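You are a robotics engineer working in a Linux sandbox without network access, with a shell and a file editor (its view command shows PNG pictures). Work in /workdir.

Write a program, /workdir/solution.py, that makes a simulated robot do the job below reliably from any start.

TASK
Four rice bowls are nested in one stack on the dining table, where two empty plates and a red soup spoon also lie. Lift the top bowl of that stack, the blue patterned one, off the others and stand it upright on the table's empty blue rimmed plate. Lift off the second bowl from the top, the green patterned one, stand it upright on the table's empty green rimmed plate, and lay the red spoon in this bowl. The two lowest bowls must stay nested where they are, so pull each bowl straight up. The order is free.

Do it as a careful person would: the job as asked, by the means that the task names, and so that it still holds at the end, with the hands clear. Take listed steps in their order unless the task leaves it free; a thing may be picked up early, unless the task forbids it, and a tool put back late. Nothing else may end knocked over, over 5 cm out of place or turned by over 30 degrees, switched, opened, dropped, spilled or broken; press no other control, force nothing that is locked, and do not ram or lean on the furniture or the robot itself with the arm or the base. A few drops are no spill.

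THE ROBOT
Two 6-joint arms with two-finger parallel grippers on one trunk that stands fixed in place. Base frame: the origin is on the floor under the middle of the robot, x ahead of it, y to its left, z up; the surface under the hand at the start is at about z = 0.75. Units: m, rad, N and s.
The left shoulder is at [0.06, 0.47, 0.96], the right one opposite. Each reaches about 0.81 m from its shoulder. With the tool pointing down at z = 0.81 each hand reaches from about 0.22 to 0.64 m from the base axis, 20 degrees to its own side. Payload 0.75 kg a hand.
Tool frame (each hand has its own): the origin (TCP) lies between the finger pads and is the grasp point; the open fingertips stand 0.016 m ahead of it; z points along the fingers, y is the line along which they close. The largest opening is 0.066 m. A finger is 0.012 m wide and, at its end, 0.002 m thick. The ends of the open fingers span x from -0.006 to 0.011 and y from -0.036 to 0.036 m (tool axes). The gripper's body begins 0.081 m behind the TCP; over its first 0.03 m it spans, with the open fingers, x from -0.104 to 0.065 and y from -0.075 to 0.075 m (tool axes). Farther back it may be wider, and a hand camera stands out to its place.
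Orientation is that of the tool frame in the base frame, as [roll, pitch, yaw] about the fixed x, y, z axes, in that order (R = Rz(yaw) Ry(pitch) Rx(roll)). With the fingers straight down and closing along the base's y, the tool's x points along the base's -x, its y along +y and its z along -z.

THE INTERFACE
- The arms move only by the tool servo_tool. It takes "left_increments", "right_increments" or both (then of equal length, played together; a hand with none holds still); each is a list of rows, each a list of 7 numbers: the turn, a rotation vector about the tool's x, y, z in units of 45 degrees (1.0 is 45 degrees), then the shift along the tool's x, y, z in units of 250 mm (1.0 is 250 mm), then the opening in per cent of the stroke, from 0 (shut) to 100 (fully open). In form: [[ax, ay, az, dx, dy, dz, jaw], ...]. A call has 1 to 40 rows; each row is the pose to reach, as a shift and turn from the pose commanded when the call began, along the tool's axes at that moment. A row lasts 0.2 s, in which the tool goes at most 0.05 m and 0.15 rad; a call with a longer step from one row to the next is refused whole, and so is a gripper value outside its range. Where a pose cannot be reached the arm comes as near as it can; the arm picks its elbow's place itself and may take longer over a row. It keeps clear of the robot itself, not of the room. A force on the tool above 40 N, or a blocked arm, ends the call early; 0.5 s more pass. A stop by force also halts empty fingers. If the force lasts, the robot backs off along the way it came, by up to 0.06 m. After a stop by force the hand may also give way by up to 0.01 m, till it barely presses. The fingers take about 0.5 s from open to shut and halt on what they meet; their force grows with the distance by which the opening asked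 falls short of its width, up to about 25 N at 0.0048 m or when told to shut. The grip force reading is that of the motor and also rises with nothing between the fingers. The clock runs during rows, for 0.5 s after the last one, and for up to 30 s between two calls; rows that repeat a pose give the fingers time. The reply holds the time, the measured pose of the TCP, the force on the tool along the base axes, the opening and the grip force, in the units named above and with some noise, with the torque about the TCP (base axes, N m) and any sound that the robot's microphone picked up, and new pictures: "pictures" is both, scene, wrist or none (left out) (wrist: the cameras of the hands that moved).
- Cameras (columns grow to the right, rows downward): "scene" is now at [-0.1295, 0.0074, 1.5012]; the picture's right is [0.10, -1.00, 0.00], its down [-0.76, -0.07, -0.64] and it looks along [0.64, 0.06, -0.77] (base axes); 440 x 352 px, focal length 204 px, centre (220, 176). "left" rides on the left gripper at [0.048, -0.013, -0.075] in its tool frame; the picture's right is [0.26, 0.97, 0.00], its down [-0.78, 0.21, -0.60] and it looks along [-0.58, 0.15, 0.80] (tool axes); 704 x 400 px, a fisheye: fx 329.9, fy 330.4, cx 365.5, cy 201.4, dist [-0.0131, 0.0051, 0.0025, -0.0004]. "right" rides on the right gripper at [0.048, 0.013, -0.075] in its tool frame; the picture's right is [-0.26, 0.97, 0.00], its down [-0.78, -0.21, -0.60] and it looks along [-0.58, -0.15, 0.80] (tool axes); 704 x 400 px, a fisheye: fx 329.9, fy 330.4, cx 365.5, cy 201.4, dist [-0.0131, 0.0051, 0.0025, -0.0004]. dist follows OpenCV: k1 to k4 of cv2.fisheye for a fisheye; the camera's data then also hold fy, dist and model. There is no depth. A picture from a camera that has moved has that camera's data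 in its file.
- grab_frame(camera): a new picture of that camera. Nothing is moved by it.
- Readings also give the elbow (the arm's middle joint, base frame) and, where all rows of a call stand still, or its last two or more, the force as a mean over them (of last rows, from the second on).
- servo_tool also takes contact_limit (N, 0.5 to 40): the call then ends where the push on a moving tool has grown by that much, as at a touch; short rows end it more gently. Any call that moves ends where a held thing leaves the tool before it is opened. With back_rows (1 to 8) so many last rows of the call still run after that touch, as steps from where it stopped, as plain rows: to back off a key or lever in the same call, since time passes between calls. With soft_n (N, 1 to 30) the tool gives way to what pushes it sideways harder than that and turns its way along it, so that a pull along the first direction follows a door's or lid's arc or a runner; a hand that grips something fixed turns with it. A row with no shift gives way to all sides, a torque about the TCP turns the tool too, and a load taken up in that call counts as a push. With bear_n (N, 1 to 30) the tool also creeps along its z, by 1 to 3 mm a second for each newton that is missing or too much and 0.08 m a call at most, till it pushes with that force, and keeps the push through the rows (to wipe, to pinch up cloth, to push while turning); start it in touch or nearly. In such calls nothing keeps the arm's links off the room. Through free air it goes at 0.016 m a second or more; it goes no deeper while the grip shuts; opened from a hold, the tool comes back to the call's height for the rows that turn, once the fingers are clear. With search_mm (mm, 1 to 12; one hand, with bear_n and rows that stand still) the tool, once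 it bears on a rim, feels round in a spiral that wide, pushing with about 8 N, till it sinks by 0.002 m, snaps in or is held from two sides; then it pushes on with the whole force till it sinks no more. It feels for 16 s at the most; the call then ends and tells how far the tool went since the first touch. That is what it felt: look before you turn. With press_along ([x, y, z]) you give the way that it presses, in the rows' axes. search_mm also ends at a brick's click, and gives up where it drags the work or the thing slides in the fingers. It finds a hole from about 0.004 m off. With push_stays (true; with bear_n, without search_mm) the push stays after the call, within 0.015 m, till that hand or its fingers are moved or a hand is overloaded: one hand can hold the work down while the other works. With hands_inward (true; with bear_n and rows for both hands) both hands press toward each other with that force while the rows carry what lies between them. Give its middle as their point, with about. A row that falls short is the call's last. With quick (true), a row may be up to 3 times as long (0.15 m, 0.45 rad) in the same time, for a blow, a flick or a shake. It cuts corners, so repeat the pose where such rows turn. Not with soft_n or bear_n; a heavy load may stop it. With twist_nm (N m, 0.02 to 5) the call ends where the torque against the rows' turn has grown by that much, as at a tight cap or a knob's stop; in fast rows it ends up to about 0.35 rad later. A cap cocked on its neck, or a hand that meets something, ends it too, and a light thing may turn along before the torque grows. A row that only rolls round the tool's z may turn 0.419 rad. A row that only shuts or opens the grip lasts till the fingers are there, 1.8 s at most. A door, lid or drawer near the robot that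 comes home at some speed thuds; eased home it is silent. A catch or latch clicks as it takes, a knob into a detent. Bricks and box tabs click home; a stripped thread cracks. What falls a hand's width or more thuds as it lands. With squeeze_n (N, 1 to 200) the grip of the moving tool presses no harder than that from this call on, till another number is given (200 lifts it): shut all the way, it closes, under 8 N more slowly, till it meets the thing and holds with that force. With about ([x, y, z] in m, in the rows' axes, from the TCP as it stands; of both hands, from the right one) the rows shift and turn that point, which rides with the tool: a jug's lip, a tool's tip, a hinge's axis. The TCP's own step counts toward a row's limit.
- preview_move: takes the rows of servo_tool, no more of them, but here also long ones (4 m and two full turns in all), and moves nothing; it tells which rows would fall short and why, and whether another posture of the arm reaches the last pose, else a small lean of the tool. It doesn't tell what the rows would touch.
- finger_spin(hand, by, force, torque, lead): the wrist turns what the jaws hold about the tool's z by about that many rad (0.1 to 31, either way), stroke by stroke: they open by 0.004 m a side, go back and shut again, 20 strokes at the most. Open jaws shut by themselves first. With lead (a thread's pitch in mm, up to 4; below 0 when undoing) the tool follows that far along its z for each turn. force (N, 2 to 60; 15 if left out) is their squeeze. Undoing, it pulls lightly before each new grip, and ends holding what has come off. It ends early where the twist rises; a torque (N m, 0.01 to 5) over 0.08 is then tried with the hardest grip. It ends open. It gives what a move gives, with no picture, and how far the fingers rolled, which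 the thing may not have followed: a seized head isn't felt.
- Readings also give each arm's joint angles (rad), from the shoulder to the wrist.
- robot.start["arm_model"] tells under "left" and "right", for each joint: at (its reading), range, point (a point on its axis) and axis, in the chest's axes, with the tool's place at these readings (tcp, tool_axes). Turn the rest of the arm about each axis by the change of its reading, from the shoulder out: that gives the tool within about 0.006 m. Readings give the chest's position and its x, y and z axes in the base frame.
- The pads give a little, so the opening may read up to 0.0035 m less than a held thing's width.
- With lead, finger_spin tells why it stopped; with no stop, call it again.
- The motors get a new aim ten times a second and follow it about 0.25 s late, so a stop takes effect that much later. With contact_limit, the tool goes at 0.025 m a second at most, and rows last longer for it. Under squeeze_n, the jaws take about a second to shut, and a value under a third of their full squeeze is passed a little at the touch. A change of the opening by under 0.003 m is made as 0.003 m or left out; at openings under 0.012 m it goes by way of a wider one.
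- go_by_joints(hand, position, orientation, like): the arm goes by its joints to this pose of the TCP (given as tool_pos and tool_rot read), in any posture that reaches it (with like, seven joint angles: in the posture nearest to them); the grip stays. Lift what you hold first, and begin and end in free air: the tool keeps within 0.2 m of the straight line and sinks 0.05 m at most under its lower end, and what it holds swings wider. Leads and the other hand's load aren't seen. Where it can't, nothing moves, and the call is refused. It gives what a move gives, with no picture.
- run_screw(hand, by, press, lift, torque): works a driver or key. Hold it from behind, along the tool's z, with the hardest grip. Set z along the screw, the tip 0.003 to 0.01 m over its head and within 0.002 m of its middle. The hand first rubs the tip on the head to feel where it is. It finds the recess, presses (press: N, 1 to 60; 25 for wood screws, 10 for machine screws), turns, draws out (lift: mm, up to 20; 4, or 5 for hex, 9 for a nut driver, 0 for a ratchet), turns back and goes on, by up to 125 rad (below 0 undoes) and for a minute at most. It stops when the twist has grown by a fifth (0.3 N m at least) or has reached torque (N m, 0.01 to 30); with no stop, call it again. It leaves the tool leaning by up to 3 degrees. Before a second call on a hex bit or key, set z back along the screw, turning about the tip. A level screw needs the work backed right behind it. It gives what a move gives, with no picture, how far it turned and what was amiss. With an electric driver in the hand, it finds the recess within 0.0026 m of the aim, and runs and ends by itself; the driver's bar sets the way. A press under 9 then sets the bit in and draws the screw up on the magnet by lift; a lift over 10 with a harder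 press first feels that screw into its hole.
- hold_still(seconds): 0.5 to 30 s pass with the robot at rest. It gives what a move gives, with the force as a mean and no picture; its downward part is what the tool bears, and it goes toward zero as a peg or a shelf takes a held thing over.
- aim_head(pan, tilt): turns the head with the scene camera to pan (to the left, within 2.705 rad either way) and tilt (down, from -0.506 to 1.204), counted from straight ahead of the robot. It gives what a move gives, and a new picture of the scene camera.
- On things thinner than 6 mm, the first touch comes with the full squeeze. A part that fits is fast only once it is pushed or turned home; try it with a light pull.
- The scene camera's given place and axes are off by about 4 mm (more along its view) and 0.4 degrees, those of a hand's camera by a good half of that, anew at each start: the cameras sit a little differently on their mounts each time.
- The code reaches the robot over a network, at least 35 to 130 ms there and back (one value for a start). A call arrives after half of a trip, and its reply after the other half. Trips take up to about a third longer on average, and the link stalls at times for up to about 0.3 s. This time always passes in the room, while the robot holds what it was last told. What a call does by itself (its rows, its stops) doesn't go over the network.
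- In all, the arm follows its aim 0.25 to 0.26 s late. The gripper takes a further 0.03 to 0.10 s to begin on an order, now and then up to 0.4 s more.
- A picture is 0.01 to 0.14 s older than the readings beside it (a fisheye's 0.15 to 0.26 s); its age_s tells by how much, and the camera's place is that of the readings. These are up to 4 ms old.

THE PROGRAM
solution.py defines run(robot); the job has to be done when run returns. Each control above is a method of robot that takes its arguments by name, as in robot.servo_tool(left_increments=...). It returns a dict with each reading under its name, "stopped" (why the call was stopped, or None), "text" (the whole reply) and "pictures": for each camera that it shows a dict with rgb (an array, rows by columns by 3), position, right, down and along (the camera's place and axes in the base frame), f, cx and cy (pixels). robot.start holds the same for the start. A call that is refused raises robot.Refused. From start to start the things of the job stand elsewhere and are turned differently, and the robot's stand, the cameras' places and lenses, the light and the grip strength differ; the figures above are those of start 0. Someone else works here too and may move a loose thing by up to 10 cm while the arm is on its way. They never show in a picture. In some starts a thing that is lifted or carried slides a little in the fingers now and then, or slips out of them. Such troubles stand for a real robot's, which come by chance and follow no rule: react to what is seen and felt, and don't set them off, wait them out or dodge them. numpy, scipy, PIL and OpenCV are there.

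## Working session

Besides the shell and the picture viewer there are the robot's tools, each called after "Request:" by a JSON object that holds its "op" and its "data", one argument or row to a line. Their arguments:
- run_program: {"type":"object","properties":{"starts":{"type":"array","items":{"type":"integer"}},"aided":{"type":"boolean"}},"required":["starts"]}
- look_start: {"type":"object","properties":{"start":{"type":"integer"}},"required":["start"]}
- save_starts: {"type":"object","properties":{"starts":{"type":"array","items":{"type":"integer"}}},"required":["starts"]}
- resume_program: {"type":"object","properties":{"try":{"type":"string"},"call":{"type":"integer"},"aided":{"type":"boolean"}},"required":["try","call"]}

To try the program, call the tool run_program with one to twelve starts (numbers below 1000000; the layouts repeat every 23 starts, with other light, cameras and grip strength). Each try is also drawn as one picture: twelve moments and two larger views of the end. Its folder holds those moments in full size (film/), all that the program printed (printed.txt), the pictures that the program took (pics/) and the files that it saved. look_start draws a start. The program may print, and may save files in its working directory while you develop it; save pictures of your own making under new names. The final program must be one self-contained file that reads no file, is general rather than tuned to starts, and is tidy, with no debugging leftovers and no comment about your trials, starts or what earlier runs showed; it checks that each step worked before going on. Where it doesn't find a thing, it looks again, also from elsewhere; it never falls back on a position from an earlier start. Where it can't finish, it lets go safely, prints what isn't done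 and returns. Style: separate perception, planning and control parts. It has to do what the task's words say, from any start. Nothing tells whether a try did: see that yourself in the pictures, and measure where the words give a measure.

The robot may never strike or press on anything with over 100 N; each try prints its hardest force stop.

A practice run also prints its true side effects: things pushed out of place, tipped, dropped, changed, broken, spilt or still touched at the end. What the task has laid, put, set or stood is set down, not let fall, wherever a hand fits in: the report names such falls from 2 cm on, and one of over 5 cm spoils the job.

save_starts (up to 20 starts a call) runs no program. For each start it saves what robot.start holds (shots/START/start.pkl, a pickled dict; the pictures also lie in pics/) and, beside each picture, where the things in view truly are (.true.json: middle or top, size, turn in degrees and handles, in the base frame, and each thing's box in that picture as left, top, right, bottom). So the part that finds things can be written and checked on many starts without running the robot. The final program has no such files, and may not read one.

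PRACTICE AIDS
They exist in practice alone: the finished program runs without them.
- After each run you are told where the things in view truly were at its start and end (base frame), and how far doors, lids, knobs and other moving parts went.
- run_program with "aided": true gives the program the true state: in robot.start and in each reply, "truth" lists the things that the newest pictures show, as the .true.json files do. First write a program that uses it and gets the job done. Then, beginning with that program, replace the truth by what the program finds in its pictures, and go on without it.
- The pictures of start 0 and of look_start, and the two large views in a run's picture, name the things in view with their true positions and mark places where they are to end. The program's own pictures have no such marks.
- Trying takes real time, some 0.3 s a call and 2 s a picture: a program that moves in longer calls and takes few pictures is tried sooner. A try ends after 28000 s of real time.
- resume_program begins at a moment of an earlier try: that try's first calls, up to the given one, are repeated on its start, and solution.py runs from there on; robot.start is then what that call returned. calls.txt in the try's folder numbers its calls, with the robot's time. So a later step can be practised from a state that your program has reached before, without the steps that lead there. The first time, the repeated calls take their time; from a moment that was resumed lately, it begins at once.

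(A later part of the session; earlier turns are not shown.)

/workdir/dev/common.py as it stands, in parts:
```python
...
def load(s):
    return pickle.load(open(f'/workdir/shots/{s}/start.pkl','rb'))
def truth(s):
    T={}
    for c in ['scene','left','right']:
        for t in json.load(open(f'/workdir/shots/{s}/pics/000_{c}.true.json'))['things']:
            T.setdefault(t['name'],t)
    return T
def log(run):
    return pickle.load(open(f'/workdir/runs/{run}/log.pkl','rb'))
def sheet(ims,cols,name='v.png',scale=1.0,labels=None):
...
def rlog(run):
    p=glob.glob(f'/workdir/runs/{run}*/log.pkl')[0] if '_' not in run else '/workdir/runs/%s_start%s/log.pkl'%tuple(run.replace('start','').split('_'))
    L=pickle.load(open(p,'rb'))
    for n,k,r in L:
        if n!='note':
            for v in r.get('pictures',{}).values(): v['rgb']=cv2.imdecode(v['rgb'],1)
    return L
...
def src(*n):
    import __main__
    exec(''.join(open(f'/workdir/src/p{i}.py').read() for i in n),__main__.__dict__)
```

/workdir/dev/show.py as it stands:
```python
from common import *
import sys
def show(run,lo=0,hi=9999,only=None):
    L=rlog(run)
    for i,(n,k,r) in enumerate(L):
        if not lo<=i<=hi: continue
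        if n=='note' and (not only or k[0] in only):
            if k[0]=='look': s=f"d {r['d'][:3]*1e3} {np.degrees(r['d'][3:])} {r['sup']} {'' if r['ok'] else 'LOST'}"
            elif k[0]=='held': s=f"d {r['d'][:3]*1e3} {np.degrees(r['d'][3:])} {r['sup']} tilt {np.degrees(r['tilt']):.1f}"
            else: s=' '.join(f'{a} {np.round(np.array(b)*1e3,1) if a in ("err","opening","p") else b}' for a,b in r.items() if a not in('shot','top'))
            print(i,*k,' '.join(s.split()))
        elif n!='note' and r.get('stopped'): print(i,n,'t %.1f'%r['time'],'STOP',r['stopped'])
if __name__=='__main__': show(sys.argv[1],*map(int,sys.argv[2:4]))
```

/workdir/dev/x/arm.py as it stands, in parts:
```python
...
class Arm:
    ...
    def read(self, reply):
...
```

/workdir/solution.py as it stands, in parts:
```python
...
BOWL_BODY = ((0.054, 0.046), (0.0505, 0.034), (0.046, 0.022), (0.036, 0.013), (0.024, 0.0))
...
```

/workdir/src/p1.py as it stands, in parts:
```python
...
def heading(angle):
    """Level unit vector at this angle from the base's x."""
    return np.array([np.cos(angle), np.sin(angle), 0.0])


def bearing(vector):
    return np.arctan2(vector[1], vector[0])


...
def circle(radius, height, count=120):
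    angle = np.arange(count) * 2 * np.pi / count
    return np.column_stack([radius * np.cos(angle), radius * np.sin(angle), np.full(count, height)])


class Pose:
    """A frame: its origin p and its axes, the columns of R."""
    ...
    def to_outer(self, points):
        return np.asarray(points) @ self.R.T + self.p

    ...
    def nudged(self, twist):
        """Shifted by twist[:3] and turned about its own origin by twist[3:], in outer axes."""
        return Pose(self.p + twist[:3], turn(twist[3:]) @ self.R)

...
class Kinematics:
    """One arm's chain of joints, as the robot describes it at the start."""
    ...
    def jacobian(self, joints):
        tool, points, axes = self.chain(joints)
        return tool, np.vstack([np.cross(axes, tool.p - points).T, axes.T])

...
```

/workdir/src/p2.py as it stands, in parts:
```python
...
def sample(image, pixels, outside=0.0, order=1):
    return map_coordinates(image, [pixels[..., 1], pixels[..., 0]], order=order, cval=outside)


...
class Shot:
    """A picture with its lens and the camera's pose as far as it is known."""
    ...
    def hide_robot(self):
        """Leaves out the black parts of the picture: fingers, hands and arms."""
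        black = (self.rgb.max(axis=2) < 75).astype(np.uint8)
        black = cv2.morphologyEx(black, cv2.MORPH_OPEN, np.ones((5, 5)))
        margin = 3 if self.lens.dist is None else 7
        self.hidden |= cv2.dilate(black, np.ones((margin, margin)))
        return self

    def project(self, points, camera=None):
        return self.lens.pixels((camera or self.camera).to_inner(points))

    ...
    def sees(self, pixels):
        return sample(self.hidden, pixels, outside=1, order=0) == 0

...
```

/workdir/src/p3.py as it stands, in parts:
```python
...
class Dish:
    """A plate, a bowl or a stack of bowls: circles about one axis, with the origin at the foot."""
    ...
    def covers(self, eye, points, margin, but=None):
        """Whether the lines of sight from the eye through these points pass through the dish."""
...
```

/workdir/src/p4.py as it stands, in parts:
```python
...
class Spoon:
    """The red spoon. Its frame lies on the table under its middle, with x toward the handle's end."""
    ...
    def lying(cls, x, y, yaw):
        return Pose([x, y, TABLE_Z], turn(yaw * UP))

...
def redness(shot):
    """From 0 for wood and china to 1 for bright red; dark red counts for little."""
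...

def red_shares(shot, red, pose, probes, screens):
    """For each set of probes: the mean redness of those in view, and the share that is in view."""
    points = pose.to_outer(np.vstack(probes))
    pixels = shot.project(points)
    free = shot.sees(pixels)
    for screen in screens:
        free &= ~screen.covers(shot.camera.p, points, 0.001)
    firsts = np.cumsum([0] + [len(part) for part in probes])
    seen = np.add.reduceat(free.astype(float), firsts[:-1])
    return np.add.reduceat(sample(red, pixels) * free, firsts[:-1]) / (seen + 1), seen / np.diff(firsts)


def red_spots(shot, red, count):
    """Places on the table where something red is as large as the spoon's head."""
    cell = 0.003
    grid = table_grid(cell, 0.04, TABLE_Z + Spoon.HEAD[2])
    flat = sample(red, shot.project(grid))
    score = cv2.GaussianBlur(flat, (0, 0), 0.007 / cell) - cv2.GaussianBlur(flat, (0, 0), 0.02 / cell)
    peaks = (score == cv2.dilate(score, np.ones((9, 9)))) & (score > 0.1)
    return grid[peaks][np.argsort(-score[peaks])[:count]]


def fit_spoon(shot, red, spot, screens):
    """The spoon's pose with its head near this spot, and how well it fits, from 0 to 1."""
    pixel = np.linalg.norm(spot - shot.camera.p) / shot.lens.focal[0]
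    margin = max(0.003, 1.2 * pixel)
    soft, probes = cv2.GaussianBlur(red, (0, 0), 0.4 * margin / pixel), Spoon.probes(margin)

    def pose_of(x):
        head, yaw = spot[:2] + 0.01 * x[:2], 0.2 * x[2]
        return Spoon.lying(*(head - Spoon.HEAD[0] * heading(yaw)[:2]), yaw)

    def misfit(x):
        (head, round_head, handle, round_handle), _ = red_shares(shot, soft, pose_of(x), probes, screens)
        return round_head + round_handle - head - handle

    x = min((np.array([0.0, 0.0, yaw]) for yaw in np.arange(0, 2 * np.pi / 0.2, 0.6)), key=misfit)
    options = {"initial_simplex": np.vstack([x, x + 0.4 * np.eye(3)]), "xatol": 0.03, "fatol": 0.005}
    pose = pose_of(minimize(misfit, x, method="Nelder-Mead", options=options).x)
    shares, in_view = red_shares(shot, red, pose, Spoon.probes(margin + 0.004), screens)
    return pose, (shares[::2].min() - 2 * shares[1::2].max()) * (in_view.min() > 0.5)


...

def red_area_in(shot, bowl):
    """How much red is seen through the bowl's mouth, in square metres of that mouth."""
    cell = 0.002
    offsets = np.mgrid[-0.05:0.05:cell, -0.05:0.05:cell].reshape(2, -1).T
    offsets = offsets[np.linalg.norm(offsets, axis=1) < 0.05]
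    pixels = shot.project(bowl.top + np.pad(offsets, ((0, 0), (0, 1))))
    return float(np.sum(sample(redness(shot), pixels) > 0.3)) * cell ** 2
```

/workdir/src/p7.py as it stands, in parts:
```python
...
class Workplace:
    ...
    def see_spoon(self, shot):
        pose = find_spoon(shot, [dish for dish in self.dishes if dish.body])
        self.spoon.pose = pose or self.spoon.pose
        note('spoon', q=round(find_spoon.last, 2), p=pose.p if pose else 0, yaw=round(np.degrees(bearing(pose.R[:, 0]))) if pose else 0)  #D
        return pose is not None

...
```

View /workdir/dev/v.png

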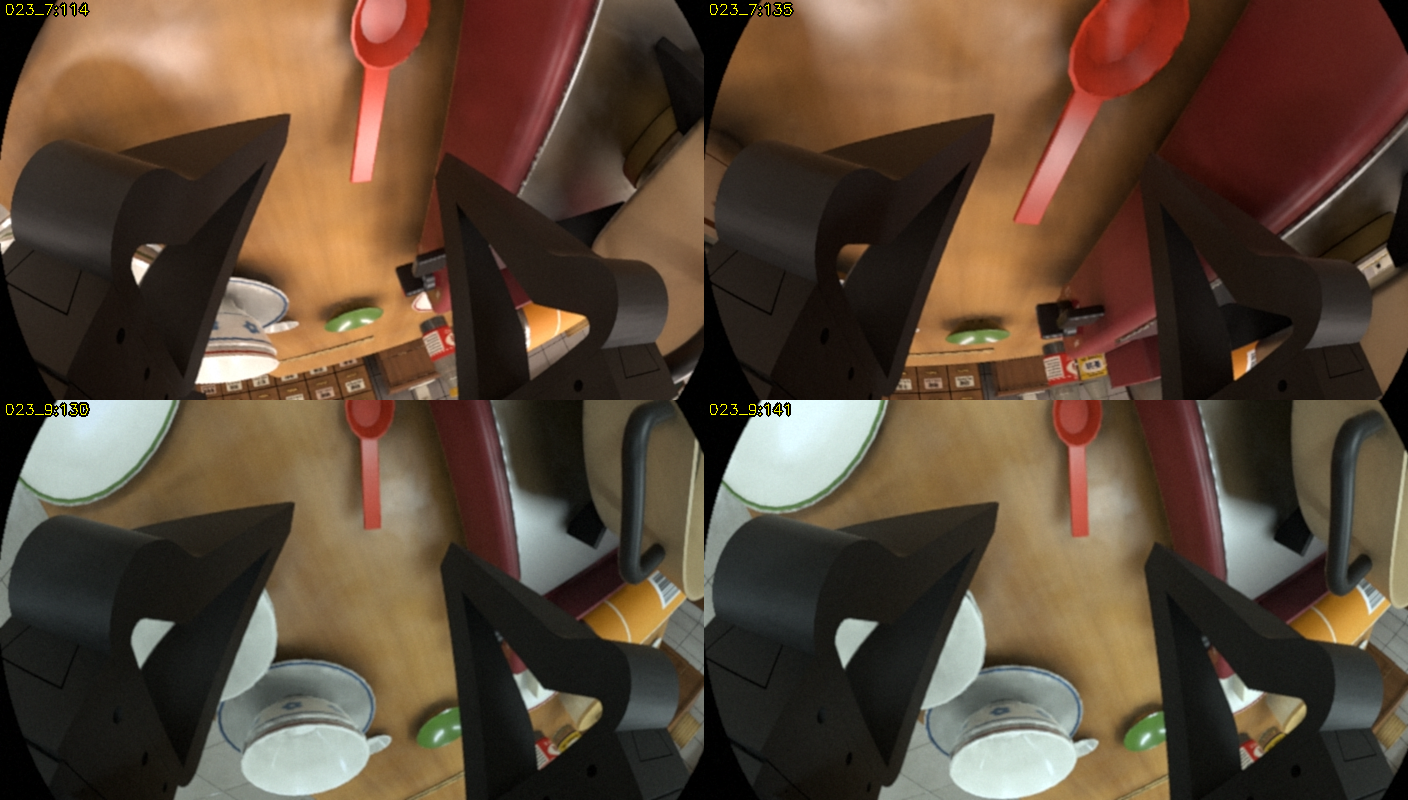

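```bash
cd /workdir; cat dev/b7.py; python3 - <<'E'
import re
s=open('src/p4.py').read()
a=s.index('def red_shares'); b=s.index('def red_spots')
s=s[:a]+'''def probe_redness(shot, red, pose, probes, screens):
    """For each set of probes on a spoon at this pose: the redness of those that are in view."""
    points = pose.to_outer(np.vstack(probes))
    pixels = shot.project(points)
    free = shot.sees(pixels)
    for screen in screens:
        free &= ~screen.covers(shot.camera.p, points, 0.001)
    cuts = np.cumsum([len(part) for part in probes[:-1]])
    return [values[seen] for values, seen in zip(np.split(sample(red, pixels), cuts), np.split(free, cuts))]


'''+s[b:]
a=s.index('def fit_spoon'); b=s.index('def red_area_in')
s=s[:a]+'''def fit_spoon(shot, red, guesses, screens, whole):
    """The spoon's pose near the best of the guesses, and how well it fits, from 0 to 1.

    The handle has to be in view for a fit, and with whole the head as well.
    """
    pixel = np.linalg.norm(guesses[0].p - shot.camera.p) / shot.lens.focal[0]
    margin = max(0.003, 1.2 * pixel)
    soft, probes = cv2.GaussianBlur(red, (0, 0), 0.4 * margin / pixel), Spoon.probes(margin)

    def misfit(pose):
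        parts = probe_redness(shot, soft, pose, probes, screens)
        return sum(sign * np.sum(part - 0.45) for sign, part in zip((-1, 1, -1, 1), parts)) / 28

    def moved(x):
        return guess.nudged(np.array([0.01 * x[0], 0.01 * x[1], 0.0, 0.0, 0.0, 0.2 * x[2]]))

    guess = min(guesses, key=misfit)
    options = {"initial_simplex": np.vstack([np.zeros(3), 0.4 * np.eye(3)]), "xatol": 0.03, "fatol": 0.005}
    pose = moved(minimize(lambda x: misfit(moved(x)), np.zeros(3), method="Nelder-Mead", options=options).x)
    parts = probe_redness(shot, red, pose, Spoon.probes(margin + 0.004), screens)
    if min(len(part) for part in parts[0 if whole else 2:]) < 13:
        return pose, 0.0
    inside, outside = ([part.mean() for part in parts[first::2] if len(part) > 5] for first in (0, 1))
    return pose, min(inside) - 2 * max(outside)


def find_spoon(shot, screens, last=None):
    """The pose of the spoon on the table, or None; the screens are dishes that may hide parts of it.

    Near the pose where it was last seen, a part of the spoon is enough.
    """
    red, fits = redness(shot), []
    if last is not None:
        steps = np.linspace(-0.018, 0.018, 7)
        guesses = [last @ Pose([along, across, 0.0]) for along in steps[::2] for across in steps]
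        fits.append(fit_spoon(shot, red, guesses, screens, whole=False))
    for spot in red_spots(shot, red, 6) if not fits or fits[0][1] < 0.7 else []:
        guesses = [Spoon.lying(*(spot - Spoon.HEAD[0] * heading(yaw))[:2], yaw) for yaw in np.arange(0, 2 * np.pi, 0.12)]
        fits.append(fit_spoon(shot, red, guesses, screens, whole=True))
    pose, quality = max(fits, key=lambda fit: fit[1], default=(None, 0.0))
    find_spoon.last = quality  #D
    return pose if quality > 0.5 else None


'''+s[b:]
open('src/p4.py','w').write(s)
s=open('src/p7.py').read()
s=s.replace("pose = find_spoon(shot, [dish for dish in self.dishes if dish.body])","pose = find_spoon(shot, [dish for dish in self.dishes if dish.body], self.spoon.pose)")
open('src/p7.py','w').write(s)
E
cat > dev/b12.py <<'E'
from common import *
import sys,time
src(0,1,2,3,4)
def dishes_of(r):
    D=[]
    for p,R,rims in r['dishes']:
        d=Dish(p,rims,BOWL_BODY if rims[0][0]<0.07 else ()); d.pose=Pose(p,R); D.append(d)
    return D
for run in sys.argv[1:]:
    L=rlog(run); last=None; print(run)
    for i,(n,k,r) in enumerate(L):
        if n!='note':
            for t in r.get('truth') or []:
                if t['name'].startswith('melamine'): tr=t
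        elif k[0]=='spoon' and L[i+1][0]=='note':
            lk=L[i+1][2]; pic=list(L[i-1][2]['pictures'].values())[0]
            shot=Shot(pic,Pose(*lk['shot'])).hide_robot(); t0=time.time()
            p=find_spoon(shot,[d for d in dishes_of(lk) if d.body],last); last=p or last
            print(' ',i,'old q',r['q'],'new q %.2f'%find_spoon.last, ((p.p[:2]-tr['centre'][:2])*1e3, round(np.degrees(bearing(p.R[:,0]))-tr['yaw'])) if p else None,'%.2fs'%(time.time()-t0))
E
cd dev; OMP_NUM_THREADS=1 python3 b12.py 023_0 023_7 023_9
```

```text
from common import *
import time
src(0,1,2,3,4)
def rep(tag,shot,T,scr):
    sp=T['melamine soup spoon']; t=time.time(); P=find_spoon(shot,scr)
    if P is None: return '-' if find_spoon.last<.3 else '-(%.2f)'%find_spoon.last
    e=(P.p[:2]-sp['centre'][:2])*1e3; dy=(np.degrees(bearing(P.R[:,0]))-sp['yaw']+180)%360-180
    return '%s%.0f/%.0f(%.2f)'%('!!' if np.hypot(*e)>25 or abs(dy)>25 else '',np.hypot(*e),dy,find_spoon.last)
out=[]
for s in range(40):
    T=truth(s); st=load(s); scr=[Dish.bowls(T['blue flower rice bowl']['centre'],4)]
    out.append(f'{s}:'+rep(s,Shot(st['pictures']['scene']).hide_robot(),T,scr))
print(' '.join(out))
for run in ('017_1','017_2','017_3','017_5','017_6','021_8','021_13','020_10','019_4'):
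    L=rlog(run); T=truth(int(run.split('_')[1])); out=[]; t=time.time()
    for i,(n,k,r) in enumerate(L):
        if n=='aim_head': out.append('S'+rep(i,Shot(r['pictures']['scene']).hide_robot(),T,[Dish.bowls(T['blue flower rice bowl']['centre'],4)]))
        if n=='note' and k[0]=='look' and len(out)<22:
            j=i
            while L[j][0]=='note': j-=1
            shot=Shot(list(L[j][2]['pictures'].values())[0],Pose(*r['shot'])).hide_robot()
            scr=[]
            for p,R,rims in r['dishes']:
                if rims[0][0]<.06: d=Dish.bowls((0,0),len(rims)); d.pose=Pose(p,R); scr.append(d)
            out.append(k[1][0]+rep(i,shot,T,scr))
    print(run,' '.join(out),'%.2fs'%((time.time()-t)/len(out)))
023_0
  102 old q 0.97 new q 1.00 (array([-8.5,  4.9]), 0) 0.20s
  139 old q 0.69 new q 0.68 (array([-3.1, -1.5]), 0) 0.25s
  143 old q 0.88 new q 0.91 (array([-2.1, -1.2]), -1) 0.03s
  147 old q 0.86 new q 0.89 (array([ 0. , -4.1]), -2) 0.03s
023_7
  87 old q 0.93 new q 0.97 (array([-9.3, 18.5]), 0) 0.19s
  94 old q 0.97 new q 1.00 (array([-6.3, 12. ]), 1) 0.02s
  98 old q 0.93 new q 0.94 (array([-10.1,   5.1]), 2) 0.04s
  104 old q 0.97 new q 1.00 (array([-10.3,   4.6]), 4) 0.02s
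  110 old q 0.9 new q 0.89 (array([-1.9, -3.3]), -2) 0.03s
  114 old q 0.0 new q 0.65 (array([-3.5, -8.5]), -4) 0.22s
  121 old q 0.96 new q 0.99 (array([-11.9,   4.7]), 4) 0.02s
  127 old q 0.94 new q 0.98 (array([-1.2,  3.5]), -2) 0.02s
  131 old q 0.54 new q 0.72 (array([-1.9, -6.3]), -1) 0.03s
  135 old q 0.2 new q 0.17 None 0.21s
  142 old q 0.95 new q 0.99 (array([-12.8,   4.4]), 4) 0.02s
  148 old q 0.94 new q 0.97 (array([-0.8,  3.5]), -2) 0.03s
  152 old q 0.0 new q 0.12 None 0.23s
  159 old q 0.96 new q 0.99 (array([-12.2,   5.1]), 4) 0.02s
  166 old q 0.79 new q 0.81 (array([0.9, 2.3]), -2) 0.03s
  170 old q 0.0 new q 0.40 None 0.23s
  177 old q 0.96 new q 1.00 (array([-14. ,   5.5]), 5) 0.02s
  183 old q 0.84 new q 0.84 (array([2. , 2.8]), -2) 0.03s
  187 old q 0.5 new q 0.56 (array([-0.2, -2.2]), -3) 0.23s
023_9
  102 old q 0.21 new q 0.99 (array([-3.8, -9.4]), -1) 0.20s
  108 old q 0.97 new q 1.00 (array([-0.1, -4.4]), -1) 0.02s
  115 old q 0.55 new q 0.57 (array([-0.7, -4.8]), -2) 0.22s
  119 old q 0.0 new q 0.69 (array([ -2.6, -24.1]), -10) 0.21s
  125 old q 0.96 new q 0.98 (array([-5.2, -9.6]), -1) 0.03s
  130 old q 0.0 new q 0.84 (array([-3.4, -8.1]), -1) 0.03s
  136 old q 0.95 new q 0.99 (array([-3., -6.]), -1) 0.03s
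  141 old q 0.0 new q 0.89 (array([-1.6, -9.1]), -2) 0.03s
  147 old q 0.92 new q 0.96 (array([-2.4, -4.6]), 0) 0.03s
  152 old q 0.0 new q 0.89 (array([-1.6, -8.4]), -1) 0.02s
  158 old q 0.95 new q 0.99 (array([-2.3, -4.9]), -1) 0.02s
  163 old q 0.0 new q 0.88 (array([-0.9, -9.3]), -2) 0.02s
  169 old q 0.89 new q 0.94 (array([-1.8, -4.4]), 0) 0.03s
  174 old q 0.0 new q 0.89 (array([-0.7, -9.5]), -2) 0.02s
```

```bash
cd /workdir/dev; cat > b13.py <<'E'
from common import *
import sys,time
src(0,1,2,3,4)
ims=[];lab=[]
for a in sys.argv[1:]:
    run,idx=a.split(':'); L=rlog(run)
    for i in map(int,idx.split(',')):
        for n,k,r in L[:i]:
            if n!='note':
                for t in r.get('truth') or []:
                    if t['name'].startswith('melamine'): tr=t
        lk=L[i+1][2]; pic=list(L[i-1][2]['pictures'].values())[0]
        shot=Shot(pic,Pose(*lk['shot'])).hide_robot(); red=redness(shot)
        last=Spoon.lying(*tr['centre'][:2],np.radians(tr['yaw'])); steps=np.linspace(-0.018, 0.018, 7)
        P,q=fit_spoon(shot,red,[last @ Pose([along, across, 0.0]) for along in steps[::2] for across in steps],[],False)
        im=pic['rgb'].copy(); im2=np.repeat((red*255).astype(np.uint8)[...,None],3,2)
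        for part,c in zip(Spoon.probes(0.0),((0,255,0),)*4):
            for u in shot.project(P.to_outer(part)):
                cv2.circle(im,tuple(int(v) for v in np.round(u*8)),12,c,-1,cv2.LINE_AA,3)
        ims+=[im[:260,200:560],im2[:260,200:560]]; lab+=[f'{run}:{i} q{q:.2f}','z%.3f'%shot.camera.p[2]]
sheet(ims,4,labels=lab)
E
OMP_NUM_THREADS=1 python3 b13.py 023_7:135,152,170 023_0:139,147 023_9:115; python3 show.py 023_7 104 160
```

```text
104 spoon q 0.97 p [571. 41.2 750. ] yaw -101
105 look right d [-3.4 6.3 0.2] [-1.4 -0.6 0.5] [(48, 49), (73, 73), (15, 16), (61, 61)]
106 plan left cost 0.96
110 spoon q 0.9 p [580.4 36.4 750. ] yaw -107
111 look left d [5.8 3.4 0.7] [ 0.7 -1.6 -2.1] [(1, 4), (44, 46), (11, 25), (66, 81)]
114 spoon q 0.0 p 0.0 yaw 0
115 look left d [-0.7 -1. -0.9] [-0.1 -0.1 -0.2] [(0, 0), (39, 40), (0, 0), (90, 95)] LOST
121 spoon q 0.96 p [568.9 40.7 750. ] yaw -100
122 look right d [ 0.3 -1.1 1.1] [-0.1 0.1 0.1] [(40, 40), (69, 69), (16, 18), (58, 58)]
123 plan left cost 0.95
127 spoon q 0.94 p [580.2 39.2 750. ] yaw -107
128 look left d [0. 0. 0.] [0. 0. 0.] [(13, 41), (0, 22), (0, 0), (0, 22)]
131 spoon q 0.54 p [578.7 29. 750. ] yaw -105
132 look left d [0. 0. 0.] [0. 0. 0.] [(0, 0), (2, 6), (0, 0), (11, 12)]
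135 spoon q 0.2 p 0.0 yaw 0
136 look left d [0. 0. 0.] [0. 0. 0.] [(0, 0), (0, 0), (0, 0), (0, 0)] LOST
142 spoon q 0.95 p [568.2 40.3 750. ] yaw -100
143 look right d [ 0.4 -0.3 -0.3] [-0. 0.1 0.1] [(41, 41), (66, 67), (18, 19), (58, 58)]
144 plan left cost 0.93
148 spoon q 0.94 p [580.3 39.7 750. ] yaw -107
149 look left d [0. 0. 0.] [0. 0. 0.] [(12, 41), (0, 20), (0, 0), (0, 11)]
152 spoon q 0.0 p 0.0 yaw 0
153 look left d [ 0.5 -2.1 1.4] [ 0.1 -0.7 -0.3] [(0, 0), (20, 21), (0, 0), (39, 42)] LOST
159 spoon q 0.96 p [569. 41. 750.] yaw -99
160 look right d [ 0.3 -0.7 0.3] [-0.1 -0.1 0.1] [(48, 48), (78, 78), (17, 17), (66, 66)]
```

View /workdir/dev/v.png

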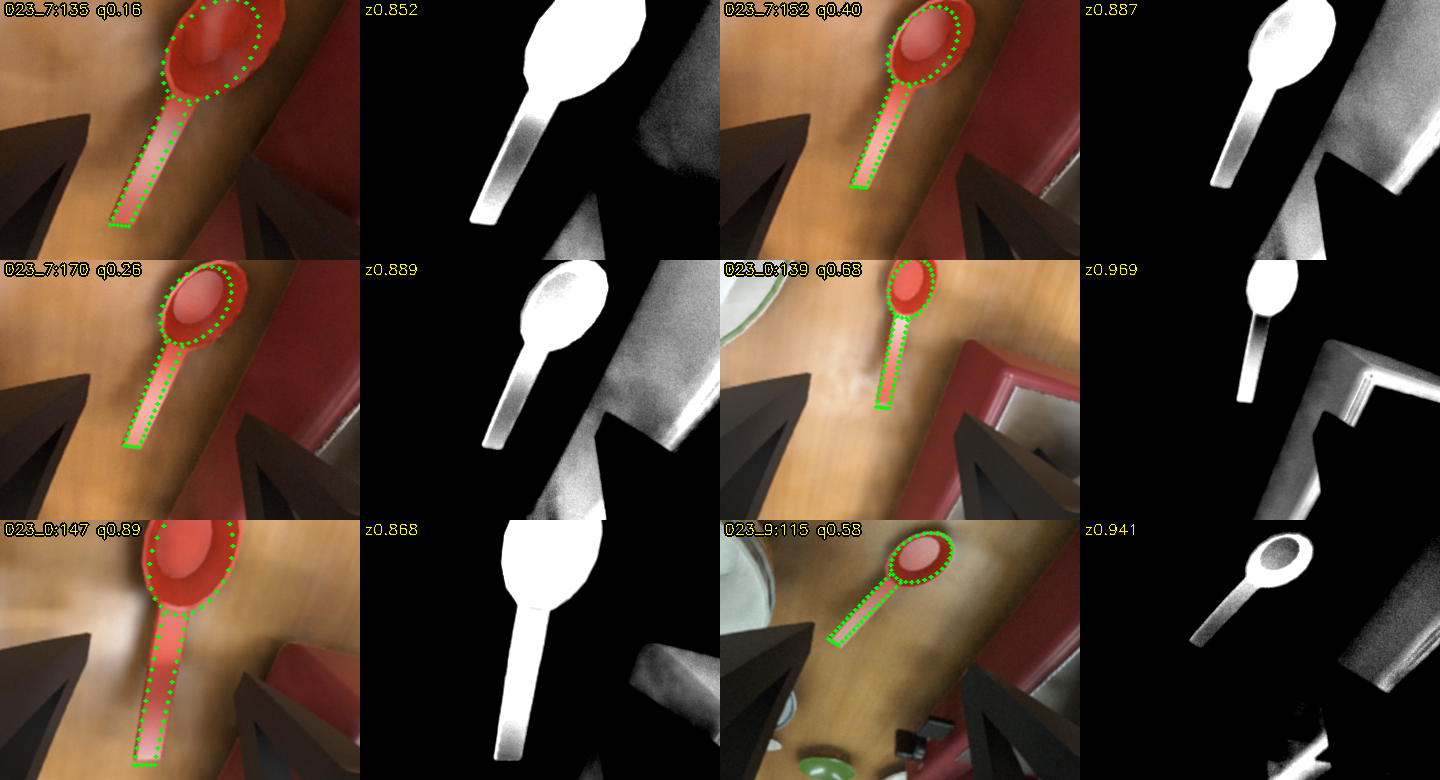

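```bash
cd /workdir/dev; python3 - <<'E'
from common import *
print({tuple(truth(s)['melamine soup spoon']['size']) for s in range(23)}, truth(7)['melamine soup spoon'])
L=rlog('023_7')
np.set_printoptions(precision=3,suppress=True,linewidth=200)
for i,(n,k,r) in enumerate(L):
    if 104<=i<=156:
        if n=='servo_tool': print(i,[x[0] for x in k if 'incr' in x],np.array(r['left_tool_pos']),np.array(r['left_wrist_force']),np.array(r['left_joint angles']),r['stopped'])
        elif n=='note' and k[0]=='look' and k[1]=='left': print('   look',np.degrees(r['offset']),r['hand'][0],r['hand'][1][:,2])
for i,(n,k,r) in enumerate(L[:104]):
    if n=='note' and k[0]=='look' and k[1]=='left': print(i,'   look',np.degrees(r['offset']),r['hand'][0],r['hand'][1][:,2])
E
```

```text
{(0.105, 0.028, 0.025)} {'name': 'melamine soup spoon', 'centre': [0.559, -0.027, 0.763], 'size': [0.105, 0.028, 0.025], 'yaw': -103.0, 'tilt': 0, 'foot_top_z': [0.75, 0.775], 'box': [189, 162, 209, 167]}
107 ['r'] [0.31 0.36 1.03] [ 5.8 -2.5 -0.6] [ 0.466 -0.284  0.     1.974 -0.072  1.445  0.421] None
108 ['l'] [0.528 0.069 0.88 ] [-20.2  17.9  -1.3] [ 0.73   0.756  0.     1.063 -0.079  0.932 -1.117] None
   look [-1.086 -1.396  0.68   3.716  0.214 -0.699] [0.525 0.072 0.889] [ 0.3   -0.247 -0.921]
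112 ['l'] [0.555 0.048 0.823] [-26.8  20.7   0.2] [ 0.71   0.99   0.     0.805 -0.016  0.963 -1.227] None
   look [-0.997 -1.402  0.903  3.783 -0.125 -0.809] [0.554 0.049 0.834] [ 0.269 -0.278 -0.922]
116 ['l'] [0.537 0.07  0.887] [ 22.3 -19.2  -2.8] [ 0.7    0.789  0.     0.97  -0.01   1.007 -1.241] None
117 ['l'] [0.54  0.069 0.939] [-4.7  3.8 -8.7] [ 0.7    0.77   0.     0.833 -0.014  1.159 -1.23 ] None
118 ['l'] [0.309 0.358 1.033] [12.  -7.4  3.7] [ 0.469 -0.29   0.     1.969 -0.061  1.449  0.466] None
119 ['r'] [0.308 0.358 1.032] [10.7 -6.   1.4] [ 0.468 -0.291  0.     1.972 -0.059  1.449  0.466] None
124 ['r'] [0.307 0.359 1.032] [ 8.3 -5.5  0. ] [ 0.468 -0.293  0.     1.974 -0.059  1.45   0.468] None
125 ['l'] [0.521 0.068 0.884] [-18.6  18.7  -2.1] [ 0.735  0.747  0.     1.061 -0.068  0.96  -0.805] None
   look [-0.997 -1.402  0.903  3.783 -0.125 -0.809] [0.518 0.069 0.892] [ 0.283 -0.246 -0.927]
129 ['l'] [0.557 0.052 0.824] [-25.   19.8   0.6] [ 0.698  0.986  0.     0.81   0.002  0.969 -0.983] None
   look [-0.997 -1.402  0.903  3.783 -0.125 -0.809] [0.555 0.053 0.834] [ 0.257 -0.283 -0.924]
133 ['l'] [0.569 0.034 0.789] [-27.9  25.4   2.4] [ 0.716  1.162  0.     0.579 -0.03   1.011 -0.916] None
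   look [-0.997 -1.402  0.903  3.783 -0.125 -0.809] [0.569 0.035 0.799] [ 0.278 -0.274 -0.921]
137 ['l'] [0.541 0.061 0.886] [ 23.6 -21.   -2.8] [ 0.71   0.826  0.     0.906 -0.024  1.031 -0.927] None
138 ['l'] [0.542 0.065 0.942] [-4.1  3.1 -9. ] [ 0.71   0.798  0.     0.771 -0.037  1.194 -0.915] None
139 ['l'] [0.308 0.355 1.032] [11.3 -7.2  3. ] [ 0.473 -0.29   0.     1.97  -0.056  1.442  0.466] None
140 ['r'] [0.308 0.356 1.032] [ 9.7 -5.6  2.1] [ 0.473 -0.291  0.     1.974 -0.056  1.442  0.468] None
145 ['r'] [0.307 0.356 1.032] [ 7.5 -3.9  0.6] [ 0.471 -0.293  0.     1.976 -0.054  1.443  0.468] None
146 ['l'] [0.523 0.069 0.883] [-19.9  18.1  -2. ] [ 0.73   0.756  0.     1.044 -0.061  0.977 -0.808] None
   look [-0.997 -1.402  0.903  3.783 -0.125 -0.809] [0.52  0.07  0.893] [ 0.274 -0.244 -0.93 ]
150 ['l'] [0.555 0.054 0.822] [-23.9  19.2   2.4] [ 0.698  0.979  0.     0.826  0.005  0.965 -0.997] None
   look [-0.731 -1.36   0.636  3.192 -0.353 -0.722] [0.554 0.053 0.834] [ 0.263 -0.281 -0.923]
154 ['l'] [0.539 0.071 0.88 ] [ 23.7 -19.4  -2.4] [ 0.693  0.812  0.     0.946  0.007  1.025 -0.997] None
155 ['l'] [0.542 0.074 0.943] [-4.7  2.8 -8.2] [ 0.688  0.777  0.     0.801 -0.002  1.204 -0.988] None
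156 ['l'] [0.301 0.36  1.026] [10.3 -7.3  1. ] [ 0.464 -0.307  0.     2.009 -0.051  1.435  0.464] None
6    look [-0.276 -1.92  -0.534  3.753  3.421  1.898] [0.363 0.198 0.931] [-0.052 -0.026 -0.998]
88    look [-0.649 -1.332  0.503  4.306  1.104  1.94 ] [0.379 0.201 0.936] [-0.001 -0.01  -1.   ]
```

```bash
cd /workdir/dev; cat > f1.py <<'E'
from common import *
import glob
src(0,1)
np.set_printoptions(precision=2,suppress=True,linewidth=200)
for run in ('023_0','023_7','023_9','022_5','021_13','020_10','019_4','017_1','017_2','017_3','017_6','021_8'):
    L=pickle.load(open('/workdir/runs/%s_start%s/log.pkl'%tuple(run.split('_')),'rb')); st=L[0][2]
    for side in('left','right'):
        K=Kinematics(st,side); T=[];F=[]
        for n,k,r in L:
            if n=='servo_tool' and side+'_increments' in k and 'refused' not in r:
                q=np.array(r[side+'_joint angles'])[K.moving]; _,J=K.jacobian(q)
                T.append(J.T@np.r_[r[side+'_wrist_force'],r[side+'_wrist_torque']]); F.append((np.linalg.norm(r[side+'_wrist_force']),q[2]))
        if len(T)>5:
            T=np.array(T); print(run,side,len(T),np.percentile(T,7,axis=0),np.percentile(T,93,axis=0),'maxF',np.array(max(F)))
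E
OMP_NUM_THREADS=1 python3 f1.py; ls ../runs/023_start7; head -c 1500 ../runs/023_start7/printed.txt
```

```text
023_0 left 41 [-0.69 -3.6  -4.67 -0.2  -3.09 -0.07] [0.39 4.06 6.11 0.28 4.75 0.08] maxF [30.71  0.91]
023_0 right 60 [-0.47 -3.33 -3.88 -0.31 -2.51 -0.08] [0.5  4.91 5.81 0.19 3.6  0.05] maxF [22.57  1.31]
023_7 left 33 [-0.74 -1.04 -6.7  -0.19 -5.93 -0.07] [0.56 5.3  7.63 0.22 5.78 0.06] maxF [37.81  0.58]
023_7 right 52 [-0.71 -3.22 -4.43 -0.25 -2.83 -0.08] [0.5  3.83 5.6  0.31 3.36 0.1 ] maxF [23.39  1.1 ]
023_9 left 32 [-1.27 -0.27 -4.77 -0.23 -3.25 -0.07] [0.58 4.33 6.4  0.32 4.96 0.04] maxF [27.12  0.89]
023_9 right 46 [-0.64 -4.07 -4.85 -0.14 -2.88 -0.07] [0.55 5.42 4.77 0.18 3.39 0.08] maxF [26.73  1.07]
022_5 left 9 [-0.27 -1.37 -4.1  -0.01 -2.97 -0.07] [0.5  4.19 5.03 0.3  3.01 0.05] maxF [17.34  1.5 ]
022_5 right 39 [-0.61 -3.02 -3.89 -0.28 -2.41 -0.06] [0.43 3.96 4.92 0.25 2.77 0.07] maxF [17.23  1.34]
021_13 left 44 [-0.47 -3.23 -3.13 -0.18 -1.16 -0.06] [0.48 4.85 5.43 0.25 3.76 0.05] maxF [21.94  1.48]
021_13 right 74 [-0.62 -3.75 -3.46 -0.22 -1.71 -0.05] [0.71 5.35 6.36 0.18 4.86 0.06] maxF [34.94  0.57]
020_10 left 11 [-0.74 -1.1  -4.73 -0.63 -3.57 -0.06] [0.93 4.01 6.65 0.24 4.12 0.07] maxF [25.52  1.12]
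020_10 right 7 [-0.28 -1.63 -4.7  -0.05 -3.33 -0.04] [0.43 3.13 6.16 0.63 3.33 0.04] maxF [20.75  1.41]
019_4 right 70 [-0.56 -2.97 -3.96 -0.15 -2.72 -0.08] [0.45 4.23 4.74 0.17 2.64 0.08] maxF [18.41  1.92]
017_1 left 32 [-0.51 -3.29 -3.9  -0.11 -3.06 -0.05] [0.5  5.01 4.36 0.2  1.75 0.07] maxF [16.9   2.14]
017_1 right 46 [-0.31 -4.03 -5.26 -0.14 -3.07 -0.06] [0.58 5.56 4.85 0.19 1.91 0.07] maxF [33.36  0.76]
017_2 left 24 [-0.46 -3.48 -4.52 -0.13 -2.78 -0.07] [0.55 5.83 4.65 0.22 2.37 0.09] maxF [18.13  1.43]
017_2 right 71 [-0.58 -3.38 -4.44 -0.19 -2.04 -0.06] [0.77 5.56 5.75 0.21 3.62 0.07] maxF [22.57  1.32]
017_3 left 24 [-0.53 -2.59 -4.02 -0.18 -2.15 -0.07] [0.61 4.85 4.37 0.2  2.37 0.07] maxF [15.43  1.56]
017_3 right 62 [-0.64 -3.14 -2.93 -0.17 -0.88 -0.09] [0.61 4.73 5.2  0.15 3.15 0.08] maxF [18.63  1.48]
017_6 left 24 [-0.38 -3.47 -4.18 -0.07 -2.37 -0.05] [0.49 5.23 4.76 0.27 1.93 0.06] maxF [16.43  1.66]
017_6 right 70 [-0.5  -3.37 -4.58 -0.41 -3.04 -0.06] [1.23 5.9  7.08 0.22 4.62 0.08] maxF [35.27  0.72]
021_8 left 38 [-0.39 -3.26 -3.3  -0.13 -1.06 -0.05] [0.52 4.91 4.7  0.25 3.1  0.05] maxF [20.65  1.51]
021_8 right 38 [-0.3  -3.24 -3.14 -0.27 -0.99 -0.06] [0.46 4.73 4.39 0.25 3.19 0.06] maxF [21.92  1.44]
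calls.txt
film
film.png
log.pkl
pics
printed.txt
solution.py
Stopped: the spoon does not get into the green bowl.
```

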